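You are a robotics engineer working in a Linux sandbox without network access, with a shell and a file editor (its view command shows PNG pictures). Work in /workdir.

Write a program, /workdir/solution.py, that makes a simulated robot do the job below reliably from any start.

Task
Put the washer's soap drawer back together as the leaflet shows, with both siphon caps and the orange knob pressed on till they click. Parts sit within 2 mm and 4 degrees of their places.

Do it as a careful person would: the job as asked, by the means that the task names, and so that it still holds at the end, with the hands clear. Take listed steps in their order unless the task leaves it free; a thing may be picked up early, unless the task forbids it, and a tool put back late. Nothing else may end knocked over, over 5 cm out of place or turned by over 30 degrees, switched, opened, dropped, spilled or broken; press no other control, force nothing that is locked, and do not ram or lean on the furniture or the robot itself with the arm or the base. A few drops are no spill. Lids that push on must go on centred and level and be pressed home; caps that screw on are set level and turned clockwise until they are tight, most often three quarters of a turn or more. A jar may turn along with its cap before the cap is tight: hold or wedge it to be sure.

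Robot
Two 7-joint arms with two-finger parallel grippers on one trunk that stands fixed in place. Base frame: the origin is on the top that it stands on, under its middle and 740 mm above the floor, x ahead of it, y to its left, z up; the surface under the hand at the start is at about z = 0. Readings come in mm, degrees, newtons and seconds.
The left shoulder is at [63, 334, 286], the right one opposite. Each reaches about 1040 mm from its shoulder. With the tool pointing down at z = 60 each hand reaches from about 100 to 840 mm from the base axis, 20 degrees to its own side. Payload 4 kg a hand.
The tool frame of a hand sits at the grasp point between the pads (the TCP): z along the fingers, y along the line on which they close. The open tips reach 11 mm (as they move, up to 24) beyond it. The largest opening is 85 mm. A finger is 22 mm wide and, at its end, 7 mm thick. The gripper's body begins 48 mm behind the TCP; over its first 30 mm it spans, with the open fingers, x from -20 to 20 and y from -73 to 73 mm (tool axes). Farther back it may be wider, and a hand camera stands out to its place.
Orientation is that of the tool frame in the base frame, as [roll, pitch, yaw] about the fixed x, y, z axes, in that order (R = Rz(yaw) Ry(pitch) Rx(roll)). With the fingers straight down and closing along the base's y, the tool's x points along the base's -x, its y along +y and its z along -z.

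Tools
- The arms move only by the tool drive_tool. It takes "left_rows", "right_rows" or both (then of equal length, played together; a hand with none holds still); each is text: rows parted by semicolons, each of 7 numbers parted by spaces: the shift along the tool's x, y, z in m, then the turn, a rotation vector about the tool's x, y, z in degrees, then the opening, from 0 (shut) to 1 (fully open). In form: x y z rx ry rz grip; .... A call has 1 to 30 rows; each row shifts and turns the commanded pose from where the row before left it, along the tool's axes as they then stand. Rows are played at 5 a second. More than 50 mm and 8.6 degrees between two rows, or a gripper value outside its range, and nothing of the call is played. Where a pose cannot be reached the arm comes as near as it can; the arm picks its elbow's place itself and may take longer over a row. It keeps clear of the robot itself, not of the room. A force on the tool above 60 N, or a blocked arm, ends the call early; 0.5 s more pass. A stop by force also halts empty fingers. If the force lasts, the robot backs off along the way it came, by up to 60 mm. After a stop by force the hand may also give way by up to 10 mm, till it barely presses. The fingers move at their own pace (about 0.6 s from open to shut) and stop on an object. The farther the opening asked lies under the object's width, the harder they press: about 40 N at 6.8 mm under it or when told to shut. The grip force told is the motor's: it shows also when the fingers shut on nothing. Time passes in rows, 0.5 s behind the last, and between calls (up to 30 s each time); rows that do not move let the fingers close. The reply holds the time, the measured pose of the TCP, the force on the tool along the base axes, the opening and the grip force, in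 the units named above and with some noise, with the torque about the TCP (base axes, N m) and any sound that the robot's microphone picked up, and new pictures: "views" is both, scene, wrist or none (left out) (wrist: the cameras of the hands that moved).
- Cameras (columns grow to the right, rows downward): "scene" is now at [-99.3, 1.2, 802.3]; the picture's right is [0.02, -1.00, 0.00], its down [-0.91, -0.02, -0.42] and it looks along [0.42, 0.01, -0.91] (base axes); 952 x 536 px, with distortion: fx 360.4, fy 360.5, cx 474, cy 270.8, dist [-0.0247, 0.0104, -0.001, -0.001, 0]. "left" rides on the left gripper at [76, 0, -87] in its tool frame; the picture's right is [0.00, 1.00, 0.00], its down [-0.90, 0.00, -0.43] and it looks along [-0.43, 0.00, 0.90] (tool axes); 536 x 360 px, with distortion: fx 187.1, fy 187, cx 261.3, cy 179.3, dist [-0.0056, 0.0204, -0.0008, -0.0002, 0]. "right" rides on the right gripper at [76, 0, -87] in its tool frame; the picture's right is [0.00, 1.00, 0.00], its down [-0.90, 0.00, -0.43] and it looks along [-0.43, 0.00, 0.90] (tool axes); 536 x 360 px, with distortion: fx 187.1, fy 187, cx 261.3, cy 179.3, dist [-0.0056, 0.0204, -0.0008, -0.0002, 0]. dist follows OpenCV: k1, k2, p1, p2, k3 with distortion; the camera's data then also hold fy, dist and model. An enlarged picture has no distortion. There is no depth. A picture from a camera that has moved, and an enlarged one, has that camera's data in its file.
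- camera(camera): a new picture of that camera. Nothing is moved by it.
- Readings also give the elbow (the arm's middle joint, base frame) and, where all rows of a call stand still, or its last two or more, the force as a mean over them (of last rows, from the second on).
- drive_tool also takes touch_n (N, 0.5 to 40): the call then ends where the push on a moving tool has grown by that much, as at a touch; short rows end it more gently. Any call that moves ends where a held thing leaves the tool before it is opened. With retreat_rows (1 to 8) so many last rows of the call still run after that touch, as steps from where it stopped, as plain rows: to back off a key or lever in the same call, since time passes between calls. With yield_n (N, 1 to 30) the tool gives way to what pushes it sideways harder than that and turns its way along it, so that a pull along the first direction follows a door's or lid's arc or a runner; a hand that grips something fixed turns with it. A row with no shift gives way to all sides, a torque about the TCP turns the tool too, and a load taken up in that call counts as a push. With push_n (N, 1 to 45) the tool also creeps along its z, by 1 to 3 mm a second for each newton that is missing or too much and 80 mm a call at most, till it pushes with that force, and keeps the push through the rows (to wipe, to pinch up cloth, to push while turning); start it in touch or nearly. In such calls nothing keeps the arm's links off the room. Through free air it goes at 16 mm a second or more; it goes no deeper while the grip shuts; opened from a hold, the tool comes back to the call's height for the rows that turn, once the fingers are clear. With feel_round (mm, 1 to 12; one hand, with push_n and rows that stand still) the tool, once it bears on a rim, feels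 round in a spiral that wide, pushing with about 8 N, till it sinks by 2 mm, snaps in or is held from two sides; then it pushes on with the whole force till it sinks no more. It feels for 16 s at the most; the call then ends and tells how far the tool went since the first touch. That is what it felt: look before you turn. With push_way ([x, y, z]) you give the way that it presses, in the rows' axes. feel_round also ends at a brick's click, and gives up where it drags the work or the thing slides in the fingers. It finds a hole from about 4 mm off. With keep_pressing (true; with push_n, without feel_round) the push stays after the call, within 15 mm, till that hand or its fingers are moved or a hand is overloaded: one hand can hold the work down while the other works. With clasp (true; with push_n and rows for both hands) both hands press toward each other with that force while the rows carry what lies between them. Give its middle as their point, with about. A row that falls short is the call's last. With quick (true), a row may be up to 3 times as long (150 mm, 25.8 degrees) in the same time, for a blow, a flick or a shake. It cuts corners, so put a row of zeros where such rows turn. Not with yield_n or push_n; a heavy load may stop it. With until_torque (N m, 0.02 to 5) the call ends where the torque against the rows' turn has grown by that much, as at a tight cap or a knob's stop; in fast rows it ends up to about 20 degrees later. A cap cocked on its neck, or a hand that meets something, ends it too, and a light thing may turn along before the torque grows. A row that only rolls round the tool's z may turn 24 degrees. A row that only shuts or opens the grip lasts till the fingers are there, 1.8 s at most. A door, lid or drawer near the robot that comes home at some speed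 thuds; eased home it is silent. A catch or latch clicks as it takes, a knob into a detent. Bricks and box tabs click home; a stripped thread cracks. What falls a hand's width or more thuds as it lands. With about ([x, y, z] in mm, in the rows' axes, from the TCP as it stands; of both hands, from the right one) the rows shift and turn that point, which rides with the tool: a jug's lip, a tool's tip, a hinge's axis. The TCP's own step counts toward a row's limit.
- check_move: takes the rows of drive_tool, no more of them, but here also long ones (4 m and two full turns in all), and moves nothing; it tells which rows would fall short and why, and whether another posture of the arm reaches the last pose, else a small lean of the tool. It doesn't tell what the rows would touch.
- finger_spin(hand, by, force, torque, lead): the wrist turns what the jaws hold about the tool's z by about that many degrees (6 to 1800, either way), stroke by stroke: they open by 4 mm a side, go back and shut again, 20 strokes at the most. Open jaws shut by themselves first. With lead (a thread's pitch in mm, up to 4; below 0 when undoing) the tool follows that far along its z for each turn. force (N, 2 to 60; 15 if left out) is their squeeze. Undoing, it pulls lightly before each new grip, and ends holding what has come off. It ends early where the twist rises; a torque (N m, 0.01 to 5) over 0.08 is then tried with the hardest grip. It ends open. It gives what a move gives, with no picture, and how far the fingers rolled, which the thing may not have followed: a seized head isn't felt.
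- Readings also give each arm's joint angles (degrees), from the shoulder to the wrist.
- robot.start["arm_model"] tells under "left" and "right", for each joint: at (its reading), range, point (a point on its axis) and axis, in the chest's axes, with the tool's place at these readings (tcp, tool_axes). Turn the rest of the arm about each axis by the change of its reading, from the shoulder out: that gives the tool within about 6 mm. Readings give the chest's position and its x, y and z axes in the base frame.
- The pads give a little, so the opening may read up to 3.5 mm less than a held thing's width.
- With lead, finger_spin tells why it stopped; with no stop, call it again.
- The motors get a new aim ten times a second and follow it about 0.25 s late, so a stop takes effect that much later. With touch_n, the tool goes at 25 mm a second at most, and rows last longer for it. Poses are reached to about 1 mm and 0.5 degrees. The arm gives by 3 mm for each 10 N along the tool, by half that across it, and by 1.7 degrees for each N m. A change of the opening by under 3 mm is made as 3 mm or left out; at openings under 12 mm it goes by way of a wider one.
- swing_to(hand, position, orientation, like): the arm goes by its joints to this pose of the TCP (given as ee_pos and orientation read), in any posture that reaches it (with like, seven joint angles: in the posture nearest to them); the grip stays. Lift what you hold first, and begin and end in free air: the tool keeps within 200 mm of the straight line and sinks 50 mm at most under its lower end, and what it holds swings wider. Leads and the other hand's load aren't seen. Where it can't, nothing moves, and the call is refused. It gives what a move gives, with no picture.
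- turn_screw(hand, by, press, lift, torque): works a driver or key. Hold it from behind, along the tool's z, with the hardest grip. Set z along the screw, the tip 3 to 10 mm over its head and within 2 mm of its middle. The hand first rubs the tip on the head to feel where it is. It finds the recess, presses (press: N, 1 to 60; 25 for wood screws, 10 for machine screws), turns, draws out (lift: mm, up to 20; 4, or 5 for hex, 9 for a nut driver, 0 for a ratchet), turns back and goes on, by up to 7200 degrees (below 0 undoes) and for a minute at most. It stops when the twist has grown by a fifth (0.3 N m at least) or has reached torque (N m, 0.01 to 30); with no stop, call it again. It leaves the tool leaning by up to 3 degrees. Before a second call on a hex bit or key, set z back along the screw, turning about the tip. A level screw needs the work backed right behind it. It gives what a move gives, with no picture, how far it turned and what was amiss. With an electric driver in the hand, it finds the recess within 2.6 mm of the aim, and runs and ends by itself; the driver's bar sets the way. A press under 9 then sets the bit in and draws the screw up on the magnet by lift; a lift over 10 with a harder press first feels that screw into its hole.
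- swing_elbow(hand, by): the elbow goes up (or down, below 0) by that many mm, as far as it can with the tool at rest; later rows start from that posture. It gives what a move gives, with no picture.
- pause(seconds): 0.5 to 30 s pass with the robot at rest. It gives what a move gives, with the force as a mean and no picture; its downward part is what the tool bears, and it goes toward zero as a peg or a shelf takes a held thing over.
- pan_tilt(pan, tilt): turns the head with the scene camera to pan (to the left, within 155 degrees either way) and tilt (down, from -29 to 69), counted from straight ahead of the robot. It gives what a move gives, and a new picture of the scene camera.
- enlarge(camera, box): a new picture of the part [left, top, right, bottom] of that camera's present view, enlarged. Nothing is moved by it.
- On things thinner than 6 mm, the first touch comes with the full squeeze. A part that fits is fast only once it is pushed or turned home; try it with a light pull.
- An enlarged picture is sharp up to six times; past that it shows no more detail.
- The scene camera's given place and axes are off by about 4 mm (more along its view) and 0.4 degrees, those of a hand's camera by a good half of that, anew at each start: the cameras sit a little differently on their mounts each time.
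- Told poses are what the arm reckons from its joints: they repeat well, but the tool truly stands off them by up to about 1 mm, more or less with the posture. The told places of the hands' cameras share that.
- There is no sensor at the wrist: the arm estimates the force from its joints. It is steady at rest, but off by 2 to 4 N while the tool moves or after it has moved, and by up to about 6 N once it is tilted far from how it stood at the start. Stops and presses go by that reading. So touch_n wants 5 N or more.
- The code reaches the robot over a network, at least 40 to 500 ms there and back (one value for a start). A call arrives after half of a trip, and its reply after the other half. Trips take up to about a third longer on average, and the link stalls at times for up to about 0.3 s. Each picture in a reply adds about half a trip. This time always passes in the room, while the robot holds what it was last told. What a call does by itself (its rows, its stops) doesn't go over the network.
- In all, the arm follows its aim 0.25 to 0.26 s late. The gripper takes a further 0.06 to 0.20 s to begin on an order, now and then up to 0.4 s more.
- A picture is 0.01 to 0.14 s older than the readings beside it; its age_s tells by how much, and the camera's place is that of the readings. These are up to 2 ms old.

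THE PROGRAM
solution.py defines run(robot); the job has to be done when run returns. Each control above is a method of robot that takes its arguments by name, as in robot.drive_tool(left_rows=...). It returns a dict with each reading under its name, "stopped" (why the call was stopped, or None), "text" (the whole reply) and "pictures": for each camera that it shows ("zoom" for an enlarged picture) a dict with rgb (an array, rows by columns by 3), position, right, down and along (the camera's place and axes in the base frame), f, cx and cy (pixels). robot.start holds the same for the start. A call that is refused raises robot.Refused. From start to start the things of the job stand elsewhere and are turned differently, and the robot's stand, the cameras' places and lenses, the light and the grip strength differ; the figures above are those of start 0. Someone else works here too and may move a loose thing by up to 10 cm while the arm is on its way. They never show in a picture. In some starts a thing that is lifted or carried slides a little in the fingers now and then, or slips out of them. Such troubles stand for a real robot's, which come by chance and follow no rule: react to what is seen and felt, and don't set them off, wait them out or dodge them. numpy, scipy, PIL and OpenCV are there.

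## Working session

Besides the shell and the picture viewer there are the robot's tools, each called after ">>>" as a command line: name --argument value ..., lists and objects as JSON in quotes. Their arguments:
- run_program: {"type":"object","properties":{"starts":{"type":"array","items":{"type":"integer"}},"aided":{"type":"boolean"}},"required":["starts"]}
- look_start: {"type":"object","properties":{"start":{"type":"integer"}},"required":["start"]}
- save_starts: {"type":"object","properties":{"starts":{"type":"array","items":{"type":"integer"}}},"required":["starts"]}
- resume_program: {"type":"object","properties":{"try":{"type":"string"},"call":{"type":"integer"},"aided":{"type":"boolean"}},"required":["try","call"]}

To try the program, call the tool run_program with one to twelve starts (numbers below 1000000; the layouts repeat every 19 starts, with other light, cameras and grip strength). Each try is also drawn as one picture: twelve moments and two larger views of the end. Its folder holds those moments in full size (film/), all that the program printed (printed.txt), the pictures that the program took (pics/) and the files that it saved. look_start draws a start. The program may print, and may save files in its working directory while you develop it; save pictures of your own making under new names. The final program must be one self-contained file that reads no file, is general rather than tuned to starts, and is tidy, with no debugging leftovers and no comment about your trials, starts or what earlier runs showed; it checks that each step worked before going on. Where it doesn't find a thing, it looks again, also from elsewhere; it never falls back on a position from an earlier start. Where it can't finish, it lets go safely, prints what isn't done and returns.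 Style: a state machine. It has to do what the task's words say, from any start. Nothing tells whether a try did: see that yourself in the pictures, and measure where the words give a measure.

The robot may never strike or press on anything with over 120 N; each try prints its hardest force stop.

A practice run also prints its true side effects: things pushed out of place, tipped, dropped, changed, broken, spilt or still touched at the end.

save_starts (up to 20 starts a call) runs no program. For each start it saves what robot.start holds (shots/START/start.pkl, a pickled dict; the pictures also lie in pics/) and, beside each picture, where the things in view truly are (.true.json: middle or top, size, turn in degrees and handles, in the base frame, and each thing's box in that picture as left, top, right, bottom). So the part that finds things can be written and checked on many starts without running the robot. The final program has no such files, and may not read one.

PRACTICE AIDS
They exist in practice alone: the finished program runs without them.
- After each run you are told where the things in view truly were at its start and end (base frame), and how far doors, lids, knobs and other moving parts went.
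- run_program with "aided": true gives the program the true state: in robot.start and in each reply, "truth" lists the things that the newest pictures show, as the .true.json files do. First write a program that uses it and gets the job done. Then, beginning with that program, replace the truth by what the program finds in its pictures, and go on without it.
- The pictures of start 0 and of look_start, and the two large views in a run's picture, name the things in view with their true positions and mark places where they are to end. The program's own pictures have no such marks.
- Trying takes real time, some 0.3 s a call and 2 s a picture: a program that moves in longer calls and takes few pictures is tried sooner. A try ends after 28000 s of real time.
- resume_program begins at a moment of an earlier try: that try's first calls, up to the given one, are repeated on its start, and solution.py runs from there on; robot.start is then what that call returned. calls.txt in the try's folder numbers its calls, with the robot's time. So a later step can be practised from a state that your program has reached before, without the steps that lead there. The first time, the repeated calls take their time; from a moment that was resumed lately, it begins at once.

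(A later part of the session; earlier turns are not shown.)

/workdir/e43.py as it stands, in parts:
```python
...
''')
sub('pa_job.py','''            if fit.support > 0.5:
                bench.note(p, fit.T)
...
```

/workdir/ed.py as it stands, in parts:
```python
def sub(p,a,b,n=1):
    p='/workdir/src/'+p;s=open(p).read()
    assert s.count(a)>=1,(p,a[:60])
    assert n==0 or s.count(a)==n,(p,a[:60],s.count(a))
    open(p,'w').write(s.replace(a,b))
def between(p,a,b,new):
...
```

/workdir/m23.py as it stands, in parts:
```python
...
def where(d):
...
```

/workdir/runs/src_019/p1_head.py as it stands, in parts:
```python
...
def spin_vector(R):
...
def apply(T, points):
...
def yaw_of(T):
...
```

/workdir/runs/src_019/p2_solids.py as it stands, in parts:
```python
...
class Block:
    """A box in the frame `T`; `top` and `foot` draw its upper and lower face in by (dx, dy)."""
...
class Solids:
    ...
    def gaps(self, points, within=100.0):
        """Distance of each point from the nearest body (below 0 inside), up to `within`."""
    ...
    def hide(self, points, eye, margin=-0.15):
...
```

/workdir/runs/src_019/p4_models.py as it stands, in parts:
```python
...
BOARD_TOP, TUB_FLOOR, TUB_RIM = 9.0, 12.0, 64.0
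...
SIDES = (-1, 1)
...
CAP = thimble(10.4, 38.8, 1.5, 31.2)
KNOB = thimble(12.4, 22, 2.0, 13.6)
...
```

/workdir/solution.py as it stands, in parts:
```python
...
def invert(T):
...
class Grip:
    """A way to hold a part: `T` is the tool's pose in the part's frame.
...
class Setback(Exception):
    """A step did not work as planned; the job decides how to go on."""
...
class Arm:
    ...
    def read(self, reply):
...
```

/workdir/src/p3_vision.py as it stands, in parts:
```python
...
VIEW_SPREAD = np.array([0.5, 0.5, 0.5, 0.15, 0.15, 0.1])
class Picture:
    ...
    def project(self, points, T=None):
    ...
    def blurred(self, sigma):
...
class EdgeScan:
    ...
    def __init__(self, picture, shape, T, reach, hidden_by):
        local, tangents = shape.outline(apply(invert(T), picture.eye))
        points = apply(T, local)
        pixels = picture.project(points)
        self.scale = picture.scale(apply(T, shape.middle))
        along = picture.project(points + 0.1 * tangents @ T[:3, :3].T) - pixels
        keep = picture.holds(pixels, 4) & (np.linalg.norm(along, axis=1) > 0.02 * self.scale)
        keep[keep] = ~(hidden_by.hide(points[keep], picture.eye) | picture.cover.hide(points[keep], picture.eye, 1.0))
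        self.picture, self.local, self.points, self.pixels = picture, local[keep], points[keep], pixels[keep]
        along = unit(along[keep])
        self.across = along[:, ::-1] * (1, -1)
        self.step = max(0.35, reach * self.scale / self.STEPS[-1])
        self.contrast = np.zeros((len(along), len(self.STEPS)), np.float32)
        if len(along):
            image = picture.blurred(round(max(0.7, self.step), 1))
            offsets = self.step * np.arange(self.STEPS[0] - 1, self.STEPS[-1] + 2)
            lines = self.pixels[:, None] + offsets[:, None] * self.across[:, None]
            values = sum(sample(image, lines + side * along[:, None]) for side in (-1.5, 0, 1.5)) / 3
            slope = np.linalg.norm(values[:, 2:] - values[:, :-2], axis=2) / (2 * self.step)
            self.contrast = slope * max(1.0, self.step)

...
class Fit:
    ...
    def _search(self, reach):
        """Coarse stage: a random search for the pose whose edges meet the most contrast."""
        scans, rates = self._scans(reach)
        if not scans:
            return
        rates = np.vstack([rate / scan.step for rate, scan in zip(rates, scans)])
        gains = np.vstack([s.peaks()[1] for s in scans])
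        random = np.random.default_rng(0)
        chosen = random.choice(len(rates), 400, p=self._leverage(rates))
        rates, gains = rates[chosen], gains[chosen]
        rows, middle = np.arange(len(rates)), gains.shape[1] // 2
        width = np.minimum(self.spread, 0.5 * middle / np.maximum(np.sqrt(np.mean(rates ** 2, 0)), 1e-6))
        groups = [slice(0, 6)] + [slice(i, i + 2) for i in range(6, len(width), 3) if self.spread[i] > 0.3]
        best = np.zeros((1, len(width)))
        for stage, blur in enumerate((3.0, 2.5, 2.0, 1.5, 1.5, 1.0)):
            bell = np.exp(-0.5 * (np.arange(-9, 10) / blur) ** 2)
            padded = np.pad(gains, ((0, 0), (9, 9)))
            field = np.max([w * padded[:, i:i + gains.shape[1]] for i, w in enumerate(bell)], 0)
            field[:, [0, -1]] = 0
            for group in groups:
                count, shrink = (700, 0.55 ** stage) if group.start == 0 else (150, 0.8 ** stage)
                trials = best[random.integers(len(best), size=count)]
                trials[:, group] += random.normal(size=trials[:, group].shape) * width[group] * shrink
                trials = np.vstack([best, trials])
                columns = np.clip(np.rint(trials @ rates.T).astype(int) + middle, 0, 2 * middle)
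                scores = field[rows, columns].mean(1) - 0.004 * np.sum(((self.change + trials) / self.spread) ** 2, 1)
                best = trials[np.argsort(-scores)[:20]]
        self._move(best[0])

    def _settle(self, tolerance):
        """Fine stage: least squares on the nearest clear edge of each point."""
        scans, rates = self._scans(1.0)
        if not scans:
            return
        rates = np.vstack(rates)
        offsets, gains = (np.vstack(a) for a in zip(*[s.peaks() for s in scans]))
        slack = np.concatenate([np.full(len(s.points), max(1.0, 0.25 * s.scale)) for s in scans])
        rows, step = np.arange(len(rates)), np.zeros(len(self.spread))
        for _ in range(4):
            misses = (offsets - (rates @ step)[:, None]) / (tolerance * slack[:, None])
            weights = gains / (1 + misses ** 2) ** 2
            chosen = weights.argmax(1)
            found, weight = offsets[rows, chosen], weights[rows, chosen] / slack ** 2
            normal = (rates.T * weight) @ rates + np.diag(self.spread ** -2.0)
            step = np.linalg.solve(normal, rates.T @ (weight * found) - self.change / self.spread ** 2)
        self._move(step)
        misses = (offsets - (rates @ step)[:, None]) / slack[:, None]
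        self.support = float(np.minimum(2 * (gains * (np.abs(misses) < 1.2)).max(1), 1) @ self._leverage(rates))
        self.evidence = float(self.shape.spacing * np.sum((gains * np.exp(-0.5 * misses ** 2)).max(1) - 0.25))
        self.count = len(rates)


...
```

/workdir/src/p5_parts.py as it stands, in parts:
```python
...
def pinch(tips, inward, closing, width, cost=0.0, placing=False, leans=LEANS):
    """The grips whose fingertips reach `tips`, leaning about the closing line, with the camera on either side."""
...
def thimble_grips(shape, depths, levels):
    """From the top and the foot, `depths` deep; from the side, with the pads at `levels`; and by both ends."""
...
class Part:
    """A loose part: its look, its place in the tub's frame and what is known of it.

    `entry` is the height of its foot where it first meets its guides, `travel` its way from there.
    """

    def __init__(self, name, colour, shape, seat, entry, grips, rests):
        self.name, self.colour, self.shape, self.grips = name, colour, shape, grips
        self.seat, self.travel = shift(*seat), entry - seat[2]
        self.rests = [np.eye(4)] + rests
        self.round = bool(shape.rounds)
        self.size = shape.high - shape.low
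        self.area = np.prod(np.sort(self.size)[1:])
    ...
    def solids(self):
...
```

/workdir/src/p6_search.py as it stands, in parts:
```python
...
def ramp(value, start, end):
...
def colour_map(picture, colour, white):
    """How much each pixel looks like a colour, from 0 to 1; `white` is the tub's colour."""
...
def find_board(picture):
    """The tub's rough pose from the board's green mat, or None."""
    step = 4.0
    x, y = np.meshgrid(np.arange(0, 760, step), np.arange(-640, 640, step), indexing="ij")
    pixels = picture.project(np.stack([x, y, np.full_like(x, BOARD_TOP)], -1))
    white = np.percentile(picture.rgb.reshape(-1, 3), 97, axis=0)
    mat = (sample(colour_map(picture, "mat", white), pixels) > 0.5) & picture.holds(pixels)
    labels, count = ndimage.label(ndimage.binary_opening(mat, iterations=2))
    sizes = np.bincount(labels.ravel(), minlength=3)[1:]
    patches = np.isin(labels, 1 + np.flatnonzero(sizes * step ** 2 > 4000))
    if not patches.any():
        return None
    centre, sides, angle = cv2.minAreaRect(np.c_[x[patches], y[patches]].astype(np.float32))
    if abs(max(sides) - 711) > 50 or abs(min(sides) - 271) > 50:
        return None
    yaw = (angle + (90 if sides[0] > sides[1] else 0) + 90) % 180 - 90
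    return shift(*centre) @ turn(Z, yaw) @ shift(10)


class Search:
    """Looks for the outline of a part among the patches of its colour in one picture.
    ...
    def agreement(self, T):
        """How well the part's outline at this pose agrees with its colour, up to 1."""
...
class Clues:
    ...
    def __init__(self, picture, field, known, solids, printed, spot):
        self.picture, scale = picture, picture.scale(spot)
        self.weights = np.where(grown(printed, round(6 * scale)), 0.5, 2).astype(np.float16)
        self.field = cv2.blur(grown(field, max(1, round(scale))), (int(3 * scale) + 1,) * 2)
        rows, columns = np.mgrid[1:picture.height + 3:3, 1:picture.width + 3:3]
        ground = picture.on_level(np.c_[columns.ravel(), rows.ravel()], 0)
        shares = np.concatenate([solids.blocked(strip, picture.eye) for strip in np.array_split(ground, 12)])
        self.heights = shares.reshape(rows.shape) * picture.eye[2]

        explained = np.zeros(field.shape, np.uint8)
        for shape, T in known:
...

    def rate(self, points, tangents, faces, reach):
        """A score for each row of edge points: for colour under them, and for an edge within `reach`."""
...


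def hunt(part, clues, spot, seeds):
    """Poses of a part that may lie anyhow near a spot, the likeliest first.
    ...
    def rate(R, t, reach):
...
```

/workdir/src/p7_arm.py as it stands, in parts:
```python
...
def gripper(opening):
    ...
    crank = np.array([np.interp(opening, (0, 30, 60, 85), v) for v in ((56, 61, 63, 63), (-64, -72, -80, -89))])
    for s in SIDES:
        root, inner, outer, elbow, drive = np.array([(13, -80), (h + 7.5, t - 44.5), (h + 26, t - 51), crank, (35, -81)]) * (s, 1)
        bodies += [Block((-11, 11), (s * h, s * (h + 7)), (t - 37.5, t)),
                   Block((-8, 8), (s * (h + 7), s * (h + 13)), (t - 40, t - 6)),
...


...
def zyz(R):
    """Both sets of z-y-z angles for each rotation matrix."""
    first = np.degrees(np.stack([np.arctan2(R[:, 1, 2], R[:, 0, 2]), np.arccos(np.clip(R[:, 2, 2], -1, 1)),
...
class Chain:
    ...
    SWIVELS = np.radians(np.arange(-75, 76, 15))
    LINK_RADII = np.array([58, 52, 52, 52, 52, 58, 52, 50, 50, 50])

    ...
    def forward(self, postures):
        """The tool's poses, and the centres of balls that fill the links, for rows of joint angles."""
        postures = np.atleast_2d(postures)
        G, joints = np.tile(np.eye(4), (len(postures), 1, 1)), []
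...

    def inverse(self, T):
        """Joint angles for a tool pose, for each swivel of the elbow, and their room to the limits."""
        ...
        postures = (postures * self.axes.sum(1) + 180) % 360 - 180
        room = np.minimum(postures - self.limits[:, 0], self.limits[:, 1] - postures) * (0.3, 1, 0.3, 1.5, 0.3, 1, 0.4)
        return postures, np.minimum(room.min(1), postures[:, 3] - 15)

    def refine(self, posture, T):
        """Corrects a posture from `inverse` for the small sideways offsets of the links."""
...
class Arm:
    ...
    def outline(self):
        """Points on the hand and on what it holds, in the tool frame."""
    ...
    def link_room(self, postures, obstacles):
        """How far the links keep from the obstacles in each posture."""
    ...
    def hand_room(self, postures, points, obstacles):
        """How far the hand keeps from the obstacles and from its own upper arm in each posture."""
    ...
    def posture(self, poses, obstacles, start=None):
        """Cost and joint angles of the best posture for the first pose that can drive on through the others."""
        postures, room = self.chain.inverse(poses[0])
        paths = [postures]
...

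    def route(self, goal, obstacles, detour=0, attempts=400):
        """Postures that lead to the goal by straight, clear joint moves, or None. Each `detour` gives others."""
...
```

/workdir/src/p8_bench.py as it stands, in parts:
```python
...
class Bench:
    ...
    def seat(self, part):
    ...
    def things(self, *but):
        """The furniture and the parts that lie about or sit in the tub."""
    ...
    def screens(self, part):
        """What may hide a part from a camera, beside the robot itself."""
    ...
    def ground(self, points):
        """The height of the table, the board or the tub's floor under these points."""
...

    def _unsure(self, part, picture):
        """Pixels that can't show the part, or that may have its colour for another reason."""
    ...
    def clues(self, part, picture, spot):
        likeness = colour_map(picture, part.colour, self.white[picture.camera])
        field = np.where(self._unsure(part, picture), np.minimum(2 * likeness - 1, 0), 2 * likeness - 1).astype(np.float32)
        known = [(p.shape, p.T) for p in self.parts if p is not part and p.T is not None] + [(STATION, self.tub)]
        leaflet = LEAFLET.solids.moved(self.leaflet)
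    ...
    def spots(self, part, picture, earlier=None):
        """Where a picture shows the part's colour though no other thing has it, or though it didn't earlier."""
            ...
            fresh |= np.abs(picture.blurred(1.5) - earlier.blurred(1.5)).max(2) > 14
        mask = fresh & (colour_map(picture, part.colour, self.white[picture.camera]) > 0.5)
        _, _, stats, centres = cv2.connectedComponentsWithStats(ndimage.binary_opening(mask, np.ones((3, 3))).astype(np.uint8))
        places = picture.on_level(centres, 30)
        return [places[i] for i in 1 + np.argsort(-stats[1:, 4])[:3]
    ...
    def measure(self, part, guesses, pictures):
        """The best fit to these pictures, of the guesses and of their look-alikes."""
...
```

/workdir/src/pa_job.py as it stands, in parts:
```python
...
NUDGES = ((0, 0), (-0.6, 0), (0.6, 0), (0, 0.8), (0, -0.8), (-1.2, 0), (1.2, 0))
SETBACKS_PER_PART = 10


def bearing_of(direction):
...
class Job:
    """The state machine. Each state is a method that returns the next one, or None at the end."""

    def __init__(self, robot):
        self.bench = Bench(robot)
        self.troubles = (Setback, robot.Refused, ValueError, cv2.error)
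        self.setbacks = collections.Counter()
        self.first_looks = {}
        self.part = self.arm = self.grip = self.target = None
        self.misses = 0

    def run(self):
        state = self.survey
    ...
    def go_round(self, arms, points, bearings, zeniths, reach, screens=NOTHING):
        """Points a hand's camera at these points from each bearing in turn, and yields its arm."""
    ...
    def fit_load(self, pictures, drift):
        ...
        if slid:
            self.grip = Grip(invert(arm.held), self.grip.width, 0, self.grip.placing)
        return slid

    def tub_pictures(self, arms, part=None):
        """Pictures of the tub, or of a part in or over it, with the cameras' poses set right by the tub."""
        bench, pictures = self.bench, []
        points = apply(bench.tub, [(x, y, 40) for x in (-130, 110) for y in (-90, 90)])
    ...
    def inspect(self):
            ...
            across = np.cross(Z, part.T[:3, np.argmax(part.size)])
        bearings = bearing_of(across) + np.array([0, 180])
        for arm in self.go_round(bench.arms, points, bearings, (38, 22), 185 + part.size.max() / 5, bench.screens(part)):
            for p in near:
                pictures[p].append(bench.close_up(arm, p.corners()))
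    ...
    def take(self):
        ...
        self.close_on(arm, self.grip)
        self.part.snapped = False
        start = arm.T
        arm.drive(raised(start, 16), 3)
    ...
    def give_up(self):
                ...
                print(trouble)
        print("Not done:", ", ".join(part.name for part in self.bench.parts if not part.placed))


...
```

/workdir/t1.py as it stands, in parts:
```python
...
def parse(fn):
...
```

```bash
cd /workdir && cat > e44.py <<'EOF'
from ed import *
sub('pa_job.py','''SETBACKS_PER_PART = 10
''','''SLIDES_PER_TAKE = 5
SETBACKS_PER_PART = 10
''')
sub('pa_job.py','''        self.misses = 0

    def run''','''        self.misses = self.slides = 0

    def run''')
sub('pa_job.py','''            self.grip = Grip(invert(arm.held), self.grip.width, 0, self.grip.placing)
        return slid
''','''            self.grip = Grip(invert(arm.held), self.grip.width, 0, self.grip.placing)
            self.slides += 1
            if self.slides > SLIDES_PER_TAKE:
                raise Setback("it keeps sliding in the fingers")
        return slid
''')
sub('pa_job.py','''        self.part.snapped = False
''','''        self.part.snapped, self.slides = False, 0
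''')
sub('pa_job.py','''        print("Not done:", ", ".join(part.name for part in self.bench.parts if not part.placed))
''','''        missing = [part.name for part in self.bench.parts if not part.placed]
        print("Not done:", ", ".join(missing) or "the last look over the drawer")
''')
EOF
python3 e44.py; ./build.sh final; awk 'length>120{print FILENAME":"FNR": "$0}' src/p[0-9a-z]_*.py | sed 's/^src.//' ; python3 - <<'EOF'
import ast,collections,re
s=open('/workdir/solution.py').read();t=ast.parse(s)
words=collections.Counter(re.findall(r'\w+',s))
defs=set()
for n in ast.walk(t):
    if isinstance(n,(ast.FunctionDef,ast.ClassDef)): defs.add(n.name)
    if isinstance(n,ast.Name) and isinstance(n.ctx,ast.Store): defs.add(n.id)
    if isinstance(n,ast.arg): defs.add(n.arg)
print('once:',[d for d in defs if words[d]<2])
st={n.attr for n in ast.walk(t) if isinstance(n,ast.Attribute) and isinstance(n.ctx,ast.Store)}
ld={n.attr for n in ast.walk(t) if isinstance(n,ast.Attribute) and isinstance(n.ctx,ast.Load)}
print('attrs never read:',st-ld)
for f in ast.walk(t):
    if isinstance(f,ast.FunctionDef):
        S={n.id for n in ast.walk(f) if isinstance(n,ast.Name) and isinstance(n.ctx,ast.Store)}|{a.arg for a in f.args.args}
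        L={n.id for n in ast.walk(f) if isinstance(n,ast.Name) and isinstance(n.ctx,ast.Load)}
        if S-L-{'_','self'}: print(f.name,S-L-{'_','self'})
EOF
```

```text
  2224  13567 110110 solution.py
p1_head.py:93:     return [float(np.degrees(np.arctan2(-M[1, 2], M[1, 1]))), float(np.degrees(np.arctan2(-M[2, 0], M[0, 0]))), yaw_of(T)]
p2_solids.py:82:             gaps[close] = np.minimum(gaps[close], np.where(boxed[close] > 0, np.maximum(heights, boxed[close]), heights))
p3_vision.py:234:         return np.concatenate([np.r_[E[:3, 3], spin_vector(E[:3, :3])] / VIEW_SPREAD for E in errors] + [state / spread])
p4_models.py:68:                Block((-10, 63), (-38.5, 38.5), (0, 6), foot=(1, 1)), Block((-66.5, -58), (-35, 35), (0, 6), foot=(1, 1)),
p5_parts.py:61:     return [g for s in SIDES for g in pinch(tips + (s - 1) * (tips @ normal) * normal, -s * normal, closing, width, cost)]
p5_parts.py:105:     grips += [g for y in (0, -25, 25, -55, 55, -82, 82) for g in flat_grips(X, np.array([-5.0, y, 36]), Z, 72, 1 + (y / 50) ** 2)]
p5_parts.py:191:     cap_grips, knob_grips = thimble_grips(CAP, (26, 15, 11), (8, 13, 20, 30)), thimble_grips(KNOB, (18, 13, 9), (-1, 11, 20))
p6_search.py:153:             cv2.polylines(explained, np.rint(np.stack(ends, 1).clip(-1e4, 1e4)).astype(np.int32), False, 1, int(2.5 * scale) + 1)
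p6_search.py:158:         others = [~edges | (np.abs((bearing - i + self.BINS / 2) % self.BINS - self.BINS / 2) > 1) for i in range(self.BINS)]
p6_search.py:194:     t = spot + random.normal(size=(len(R), 3)) * random.uniform(0.2, 1, (len(R), 1)) * (20 + part.size.max() / 6) - R @ shape.middle
p7_arm.py:27:         root, inner, outer, elbow, drive = np.array([(13, -80), (h + 7.5, t - 44.5), (h + 26, t - 51), crank, (35, -81)]) * (s, 1)
p7_arm.py:198:         costs = travel.max(1) / 120 + travel.sum(1) / 600 + swivel + 6 / np.maximum(room, 0.1) + 3 * (postures[:, 5] < 0)
p7_arm.py:220:             return all(self.link_room(part, obstacles).min() > links and self.hand_room(part, points, obstacles).min() > hand
p7_arm.py:229:             via = np.clip(centre + random.normal(size=7) * (6 + 4 * detour + attempt / 10), *(self.chain.limits + (8, -8)).T)
p8_bench.py:57:         return self.tub[2, 3] + np.select([(abs(x) < 107) & (abs(y) < 82), (abs(x + 10) < 140) & (abs(y) < 360)], [TUB_FLOOR, BOARD_TOP])
p8_bench.py:128:         field = np.where(self._unsure(part, picture), np.minimum(2 * likeness - 1, 0), 2 * likeness - 1).astype(np.float32)
p8_bench.py:141:             return min(fit.support, fit.count / 40) + search.agreement(fit.T) + 0.1 * fit.T[2, 2] * (part.shape is not CAP), fit.T
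p8_bench.py:171:         _, _, stats, centres = cv2.connectedComponentsWithStats(ndimage.binary_opening(mask, np.ones((3, 3))).astype(np.uint8))
p9_plan.py:195:     costs = (np.linalg.norm(spots - arm.T[:3, 3], axis=1) / 300 + (bench.ground(spots) < 5) + 2 * ramp(spots[:, 0], 200, 100)
pa_job.py:188:         for arm in self.go_round(bench.arms, points, bearings, (38, 22), 185 + part.size.max() / 5, bench.screens(part)):
pa_job.py:217:             guesses = hunt(part, [bench.clues(part, picture, spot) for picture in pictures], spot, seeds + [bench.seat(part)])
once: ['__add__']
attrs never read: {'local'}
find_board {'count'}
```

```bash
cd /workdir && cat > e45.py <<'EOF'
from ed import *
sub('p1_head.py','''    return [float(np.degrees(np.arctan2(-M[1, 2], M[1, 1]))), float(np.degrees(np.arctan2(-M[2, 0], M[0, 0]))), yaw_of(T)]
''','''    roll, pitch = np.degrees([np.arctan2(-M[1, 2], M[1, 1]), np.arctan2(-M[2, 0], M[0, 0])])
    return [float(roll), float(pitch), yaw_of(T)]
''')
sub('p2_solids.py','''            gaps[close] = np.minimum(gaps[close], np.where(boxed[close] > 0, np.maximum(heights, boxed[close]), heights))
''','''            heights = np.where(boxed[close] > 0, np.maximum(heights, boxed[close]), heights)
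            gaps[close] = np.minimum(gaps[close], heights)
''')
sub('p3_vision.py','''        return np.concatenate([np.r_[E[:3, 3], spin_vector(E[:3, :3])] / VIEW_SPREAD for E in errors] + [state / spread])
''','''        views = [np.r_[E[:3, 3], spin_vector(E[:3, :3])] / VIEW_SPREAD for E in errors]
        return np.concatenate(views + [state / spread])
''')
sub('p3_vision.py','''        self.picture, self.local, self.points, self.pixels = picture, local[keep], points[keep], pixels[keep]
''','''        self.picture, self.points, self.pixels = picture, points[keep], pixels[keep]
''')
sub('p4_models.py','''(0, 6), foot=(1, 1)), Block((-66.5''','''(0, 6), foot=(1, 1)),
               Block((-66.5''')
sub('p5_parts.py','''    return [g for s in SIDES for g in pinch(tips + (s - 1) * (tips @ normal) * normal, -s * normal, closing, width, cost)]
''','''    return [g for s in SIDES
            for g in pinch(tips + (s - 1) * (tips @ normal) * normal, -s * normal, closing, width, cost)]
''')
sub('p5_parts.py','''-82, 82) for g in flat_grips''','''-82, 82)
              for g in flat_grips''')
sub('p5_parts.py','''    cap_grips, knob_grips = thimble_grips(CAP, (26, 15, 11), (8, 13, 20, 30)), thimble_grips(KNOB, (18, 13, 9), (-1, 11, 20))
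''','''    cap_grips = thimble_grips(CAP, (26, 15, 11), (8, 13, 20, 30))
    knob_grips = thimble_grips(KNOB, (18, 13, 9), (-1, 11, 20))
''')
sub('p6_search.py','''    labels, count = ndimage.label(ndimage.binary_opening(mat, iterations=2))
''','''    labels = ndimage.label(ndimage.binary_opening(mat, iterations=2))[0]
''')
between('p6_search.py','''        explained = np.zeros(field.shape, np.uint8)''','''    def rate(self''','''        self.distances = self._edge_distances(self._explained(known, solids, scale), scale)

    def _explained(self, known, solids, scale):
        """The pixels along the edges of the known things."""
        picture = self.picture
        explained = np.zeros((picture.height, picture.width), np.uint8)
        for shape, T in known:
            points, tangents = shape.outline(apply(invert(T), picture.eye))
            shown = ~solids.hide(apply(T, points), picture.eye, -0.6)
            ends = [picture.project(apply(T, points + s * 0.5 * shape.spacing * tangents)[shown]) for s in SIDES]
            strokes = np.rint(np.stack(ends, 1).clip(-1e4, 1e4)).astype(np.int32)
            cv2.polylines(explained, strokes, False, 1, int(2.5 * scale) + 1)
        return explained > 0

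    def _edge_distances(self, explained, scale):
        """For each bearing, how far each pixel lies from an unexplained edge that runs that way."""
        slopes = np.stack([cv2.Sobel(self.picture.blurred(1.0), cv2.CV_32F, *order) for order in ((1, 0), (0, 1))])
        dx, dy = np.take_along_axis(slopes, np.hypot(*slopes).argmax(2)[None, ..., None], 3)[..., 0]
        edges = (cv2.Canny(dx.astype(np.int16), dy.astype(np.int16), 14, 28, L2gradient=True) > 0) & ~explained
        bearing = np.arctan2(dx, -dy) * self.BINS / np.pi
        distances = np.empty((self.BINS, *edges.shape), np.float16)
        for i in range(self.BINS):
            others = ~edges | (np.abs((bearing - i + self.BINS / 2) % self.BINS - self.BINS / 2) > 1)
            distances[i] = np.minimum(cv2.distanceTransform(others.astype(np.uint8), cv2.DIST_L2, 3) / scale, 200)
        return distances

''')
sub('p6_search.py','''picture.eye[2]

        self.distances = self._edge''','''picture.eye[2]
        self.distances = self._edge''')
sub('p6_search.py','''    t = spot + random.normal(size=(len(R), 3)) * random.uniform(0.2, 1, (len(R), 1)) * (20 + part.size.max() / 6) - R @ shape.middle
''','''    scatter = random.uniform(0.2, 1, (len(R), 1)) * (20 + part.size.max() / 6)
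    t = spot + scatter * random.normal(size=(len(R), 3)) - R @ shape.middle
''')
sub('p7_arm.py','''    for s in SIDES:
        root, inner, outer, elbow, drive = np.array([(13, -80), (h + 7.5, t - 44.5), (h + 26, t - 51), crank, (35, -81)]) * (s, 1)
''','''    pins = np.array([(13, -80), (h + 7.5, t - 44.5), (h + 26, t - 51), crank, (35, -81)])
    for s in SIDES:
        root, inner, outer, elbow, drive = pins * (s, 1)
''')
sub('p7_arm.py','''        costs = travel.max(1) / 120 + travel.sum(1) / 600 + swivel + 6 / np.maximum(room, 0.1) + 3 * (postures[:, 5] < 0)
''','''        wrist_flipped = postures[:, 5] < 0
        costs = travel.max(1) / 120 + travel.sum(1) / 600 + swivel + 6 / np.maximum(room, 0.1) + 3 * wrist_flipped
''')
sub('p7_arm.py','''            return all(self.link_room(part, obstacles).min() > links and self.hand_room(part, points, obstacles).min() > hand
                       for part in (between[2::5], between) if len(part))
''','''            return all(self.link_room(postures, obstacles).min() > links
                       and self.hand_room(postures, points, obstacles).min() > hand
                       for postures in (between[2::5], between) if len(postures))
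''')
sub('p7_arm.py','''            via = np.clip(centre + random.normal(size=7) * (6 + 4 * detour + attempt / 10), *(self.chain.limits + (8, -8)).T)
''','''            scatter = 6 + 4 * detour + attempt / 10
            via = np.clip(centre + scatter * random.normal(size=7), *(self.chain.limits + (8, -8)).T)
''')
sub('p8_bench.py','''        return self.tub[2, 3] + np.select([(abs(x) < 107) & (abs(y) < 82), (abs(x + 10) < 140) & (abs(y) < 360)], [TUB_FLOOR, BOARD_TOP])
''','''        in_tub, on_board = (abs(x) < 107) & (abs(y) < 82), (abs(x + 10) < 140) & (abs(y) < 360)
        return self.tub[2, 3] + np.select([in_tub, on_board], [TUB_FLOOR, BOARD_TOP])
''')
sub('p8_bench.py','''        likeness = colour_map(picture, part.colour, self.white[picture.camera])
        field = np.where(self._unsure(part, picture), np.minimum(2 * likeness - 1, 0), 2 * likeness - 1).astype(np.float32)
''','''        field = 2 * self._likeness(part, picture) - 1
        field = np.where(self._unsure(part, picture), np.minimum(field, 0), field).astype(np.float32)
''')
sub('p8_bench.py','''        likeness = colour_map(picture, part.colour, self.white[picture.camera])
        search = Search(picture, part, likeness, self._unsure(part, picture), self.settle)
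''','''        search = Search(picture, part, self._likeness(part, picture), self._unsure(part, picture), self.settle)
''')
sub('p8_bench.py','''    def _unsure(self''','''    def _likeness(self, part, picture):
        return colour_map(picture, part.colour, self.white[picture.camera])

    def _unsure(self''')
sub('p8_bench.py','''            return min(fit.support, fit.count / 40) + search.agreement(fit.T) + 0.1 * fit.T[2, 2] * (part.shape is not CAP), fit.T
''','''            upright = fit.T[2, 2] * (part.shape is not CAP)
            return min(fit.support, fit.count / 40) + search.agreement(fit.T) + 0.1 * upright, fit.T
''')
sub('p8_bench.py','''        mask = fresh & (colour_map(picture, part.colour, self.white[picture.camera]) > 0.5)
        _, _, stats, centres = cv2.connectedComponentsWithStats(ndimage.binary_opening(mask, np.ones((3, 3))).astype(np.uint8))
''','''        mask = ndimage.binary_opening(fresh & (self._likeness(part, picture) > 0.5), np.ones((3, 3)))
        _, _, stats, centres = cv2.connectedComponentsWithStats(mask.astype(np.uint8))
''')
sub('p9_plan.py','''    costs = (np.linalg.norm(spots - arm.T[:3, 3], axis=1) / 300 + (bench.ground(spots) < 5) + 2 * ramp(spots[:, 0], 200, 100)
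             - beside.gaps(spots, part.size.max() / 2 + 50) / 20)
''','''    off_board, near_robot = bench.ground(spots) < 5, ramp(spots[:, 0], 200, 100)
    costs = (np.linalg.norm(spots - arm.T[:3, 3], axis=1) / 300 + off_board + 2 * near_robot
             - beside.gaps(spots, part.size.max() / 2 + 50) / 20)
''')
sub('pa_job.py','''        bearings = bearing_of(across) + np.array([0, 180])
        for arm in self.go_round(bench.arms, points, bearings, (38, 22), 185 + part.size.max() / 5, bench.screens(part)):
''','''        bearings, reach = bearing_of(across) + np.array([0, 180]), 185 + part.size.max() / 5
        for arm in self.go_round(bench.arms, points, bearings, (38, 22), reach, bench.screens(part)):
''')
sub('pa_job.py','''            guesses = hunt(part, [bench.clues(part, picture, spot) for picture in pictures], spot, seeds + [bench.seat(part)])
            fit = bench.measure(part, guesses, pictures)
''','''            clues = [bench.clues(part, picture, spot) for picture in pictures]
            fit = bench.measure(part, hunt(part, clues, spot, seeds + [bench.seat(part)]), pictures)
''')
sub('pa_job.py','''    """The state machine. Each state is a method that returns the next one, or None at the end."""
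''','''    """The state machine. Each state is a method that returns the next one, or None at the end.

    survey -> next_step -> locate -> inspect [-> search] -> choose -> take [-> hand_over] -> carry
    -> align -> insert [-> back_out -> align] -> release [-> press] -> check -> next_step ... -> review

    A setback in any state leads to recover, which frees the hands and takes the part up again
    from locate; too many of them lead to give_up.
    """
''')
sub('p5_parts.py','''    `entry` is the height of its foot where it first meets its guides, `travel` its way from there.
''','''    `entry` is the height of its foot where it first meets its guides, `travel` its way from there,
    and `rests` are the ways it lies when it has toppled. It is `snapped` once it has clicked on,
    and `tumbled` once it has fallen; `tried` lists the tool poses at which it was gripped.
''')
EOF
python3 e45.py; ./build.sh final; awk 'length>120' solution.py | wc -l; python3 hb.py; grep -n -iE "debug|todo|trial|start [0-9]|run [0-9]|truth|open\(|pickle|print\(" solution.py
```

```text
  2261  13745 111471 solution.py
0
94 [('yellow', 330), ('blue s', 330), ('orange', 375), ('long d', 1572), ('green ', 596), ('short ', 520), ('soften', 2645), ('drawer', 2298)]
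(19, 124, 516) ['short  d1 0.85 0.88', 'short  d1 0.86 0.88', 'short  d1 0.85 0.88']
(19, 124, 542) ['short  d1 0.87 0.88', 'short  d1 0.87 0.88', 'short  d1 0.87 0.88']
(19, 134, 486) ['short  d2 0.93 1.18', 'short  d2 0.93 1.18', 'short  d2 0.93 1.18']
487:                trials = best[random.integers(len(best), size=count)]
488:                trials[:, group] += random.normal(size=trials[:, group].shape) * width[group] * shrink
489:                trials = np.vstack([best, trials])
490:                columns = np.clip(np.rint(trials @ rates.T).astype(int) + middle, 0, 2 * middle)
491:                scores = field[rows, columns].mean(1) - 0.004 * np.sum(((self.change + trials) / self.spread) ** 2, 1)
492:                best = trials[np.argsort(-scores)[:20]]
1838:                print(f"{self.part.name if self.part else 'drawer'}: {setback}")
2193:        print("The soap drawer is together.")
2255:                print(trouble)
2257:        print("Not done:", ", ".join(missing) or "the last look over the drawer")
```

```bash
cd /workdir && cat > e46.py <<'EOF'
from ed import *
import re
def inside(p,a,b,pairs):
    p='/workdir/src/'+p;s=open(p).read();i=s.index(a);j=s.index(b,i);t=s[i:j]
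    for x,y in pairs: t=re.sub(r'(?<![\w.])'+x+r'\b(?!\()',y,t)
    open(p,'w').write(s[:i]+t+s[j:])
inside('p3_vision.py','        best = np.zeros((1, len(width)))','    def _settle',[('trials','steps'),('best','leaders')])
inside('p7_arm.py','        postures = np.atleast_2d(postures)','    def inverse',[('link','rotation')])
inside('p7_arm.py','        room = np.minimum(postures - self.limits','    def refine',[('room','leeway')])
inside('p7_arm.py','        postures, room = self.chain.inverse(poses[0])','    def route',[('room','leeway'),('best','pick')])
EOF
python3 e46.py; ./build.sh final; awk 'length>120{print FNR": "$0}' solution.py; sed -n '/def posture/,/def route/p' solution.py; python3 - <<'EOF'
import ast
t=ast.parse(open('/workdir/solution.py').read())
top={n.name for n in t.body if isinstance(n,(ast.FunctionDef,ast.ClassDef))}
for f in ast.walk(t):
    if isinstance(f,ast.FunctionDef):
        S={n.id for n in ast.walk(f) if isinstance(n,ast.Name) and isinstance(n.ctx,ast.Store)}|{a.arg for a in f.args.args}
        if S&top: print(f.name,S&top)
EOF
```

```text
  2261  13745 111515 solution.py
1154:         leeway = np.minimum(postures - self.limits[:, 0], self.limits[:, 1] - postures) * (0.3, 1, 0.3, 1.5, 0.3, 1, 0.4)
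    def posture(self, poses, obstacles, start=None):
        """Cost and joint angles of the best posture for the first pose that can drive on through the others."""
        postures, leeway = self.chain.inverse(poses[0])
        paths = [postures]
        for T in poses[1:]:
            following, more = self.chain.inverse(T)
            leeway = np.where(np.abs(following - paths[-1]).max(1) < 60, np.minimum(leeway, more), -1)
            paths.append(following)
        swivel = np.tile(np.abs(Chain.SWIVELS), 4)
        travel = np.abs(postures - (self.joints if start is None else start))
        wrist_flipped = postures[:, 5] < 0
        costs = travel.max(1) / 120 + travel.sum(1) / 600 + swivel + 6 / np.maximum(leeway, 0.1) + 3 * wrist_flipped
        valid = np.flatnonzero(leeway > 3)
        if not len(valid):
            return np.inf, None
        clear = self.link_room(np.vstack([p[valid] for p in paths]), obstacles).reshape(len(paths), -1).min(0)
        costs = np.where(clear > 18, costs[valid] + 30 / np.maximum(clear, 1), np.inf)
        pick = np.argmin(costs)
        if not np.isfinite(costs[pick]):
            return np.inf, None
        return costs[pick] + self.whim * self.random.random(), self.chain.refine(postures[valid[pick]], poses[0])

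    def route(self, goal, obstacles, detour=0, attempts=400):
```

```bash
cd /workdir && python3 - <<'EOF'
from ed import *
sub('p7_arm.py','''        leeway = np.minimum(postures - self.limits[:, 0], self.limits[:, 1] - postures) * (0.3, 1, 0.3, 1.5, 0.3, 1, 0.4)
''','''        leeway = np.minimum(postures - self.limits[:, 0], self.limits[:, 1] - postures) * self.LEEWAY_WEIGHTS
''')
sub('p7_arm.py','''    LINK_RADII =''','''    LEEWAY_WEIGHTS = (0.3, 1, 0.3, 1.5, 0.3, 1, 0.4)
    LINK_RADII =''')
EOF
./build.sh final; awk 'length>120' solution.py | wc -l; tail -5 solution.py; cp -r src runs/src_021; cp solution.py runs/final_021.py; md5sum solution.py
```

```text
  2262  13748 111556 solution.py
0
        print("Not done:", ", ".join(missing) or "the last look over the drawer")


def run(robot):
    Job(robot).run()
eb9b7652857b81ac167075a499caa86b  solution.py
```

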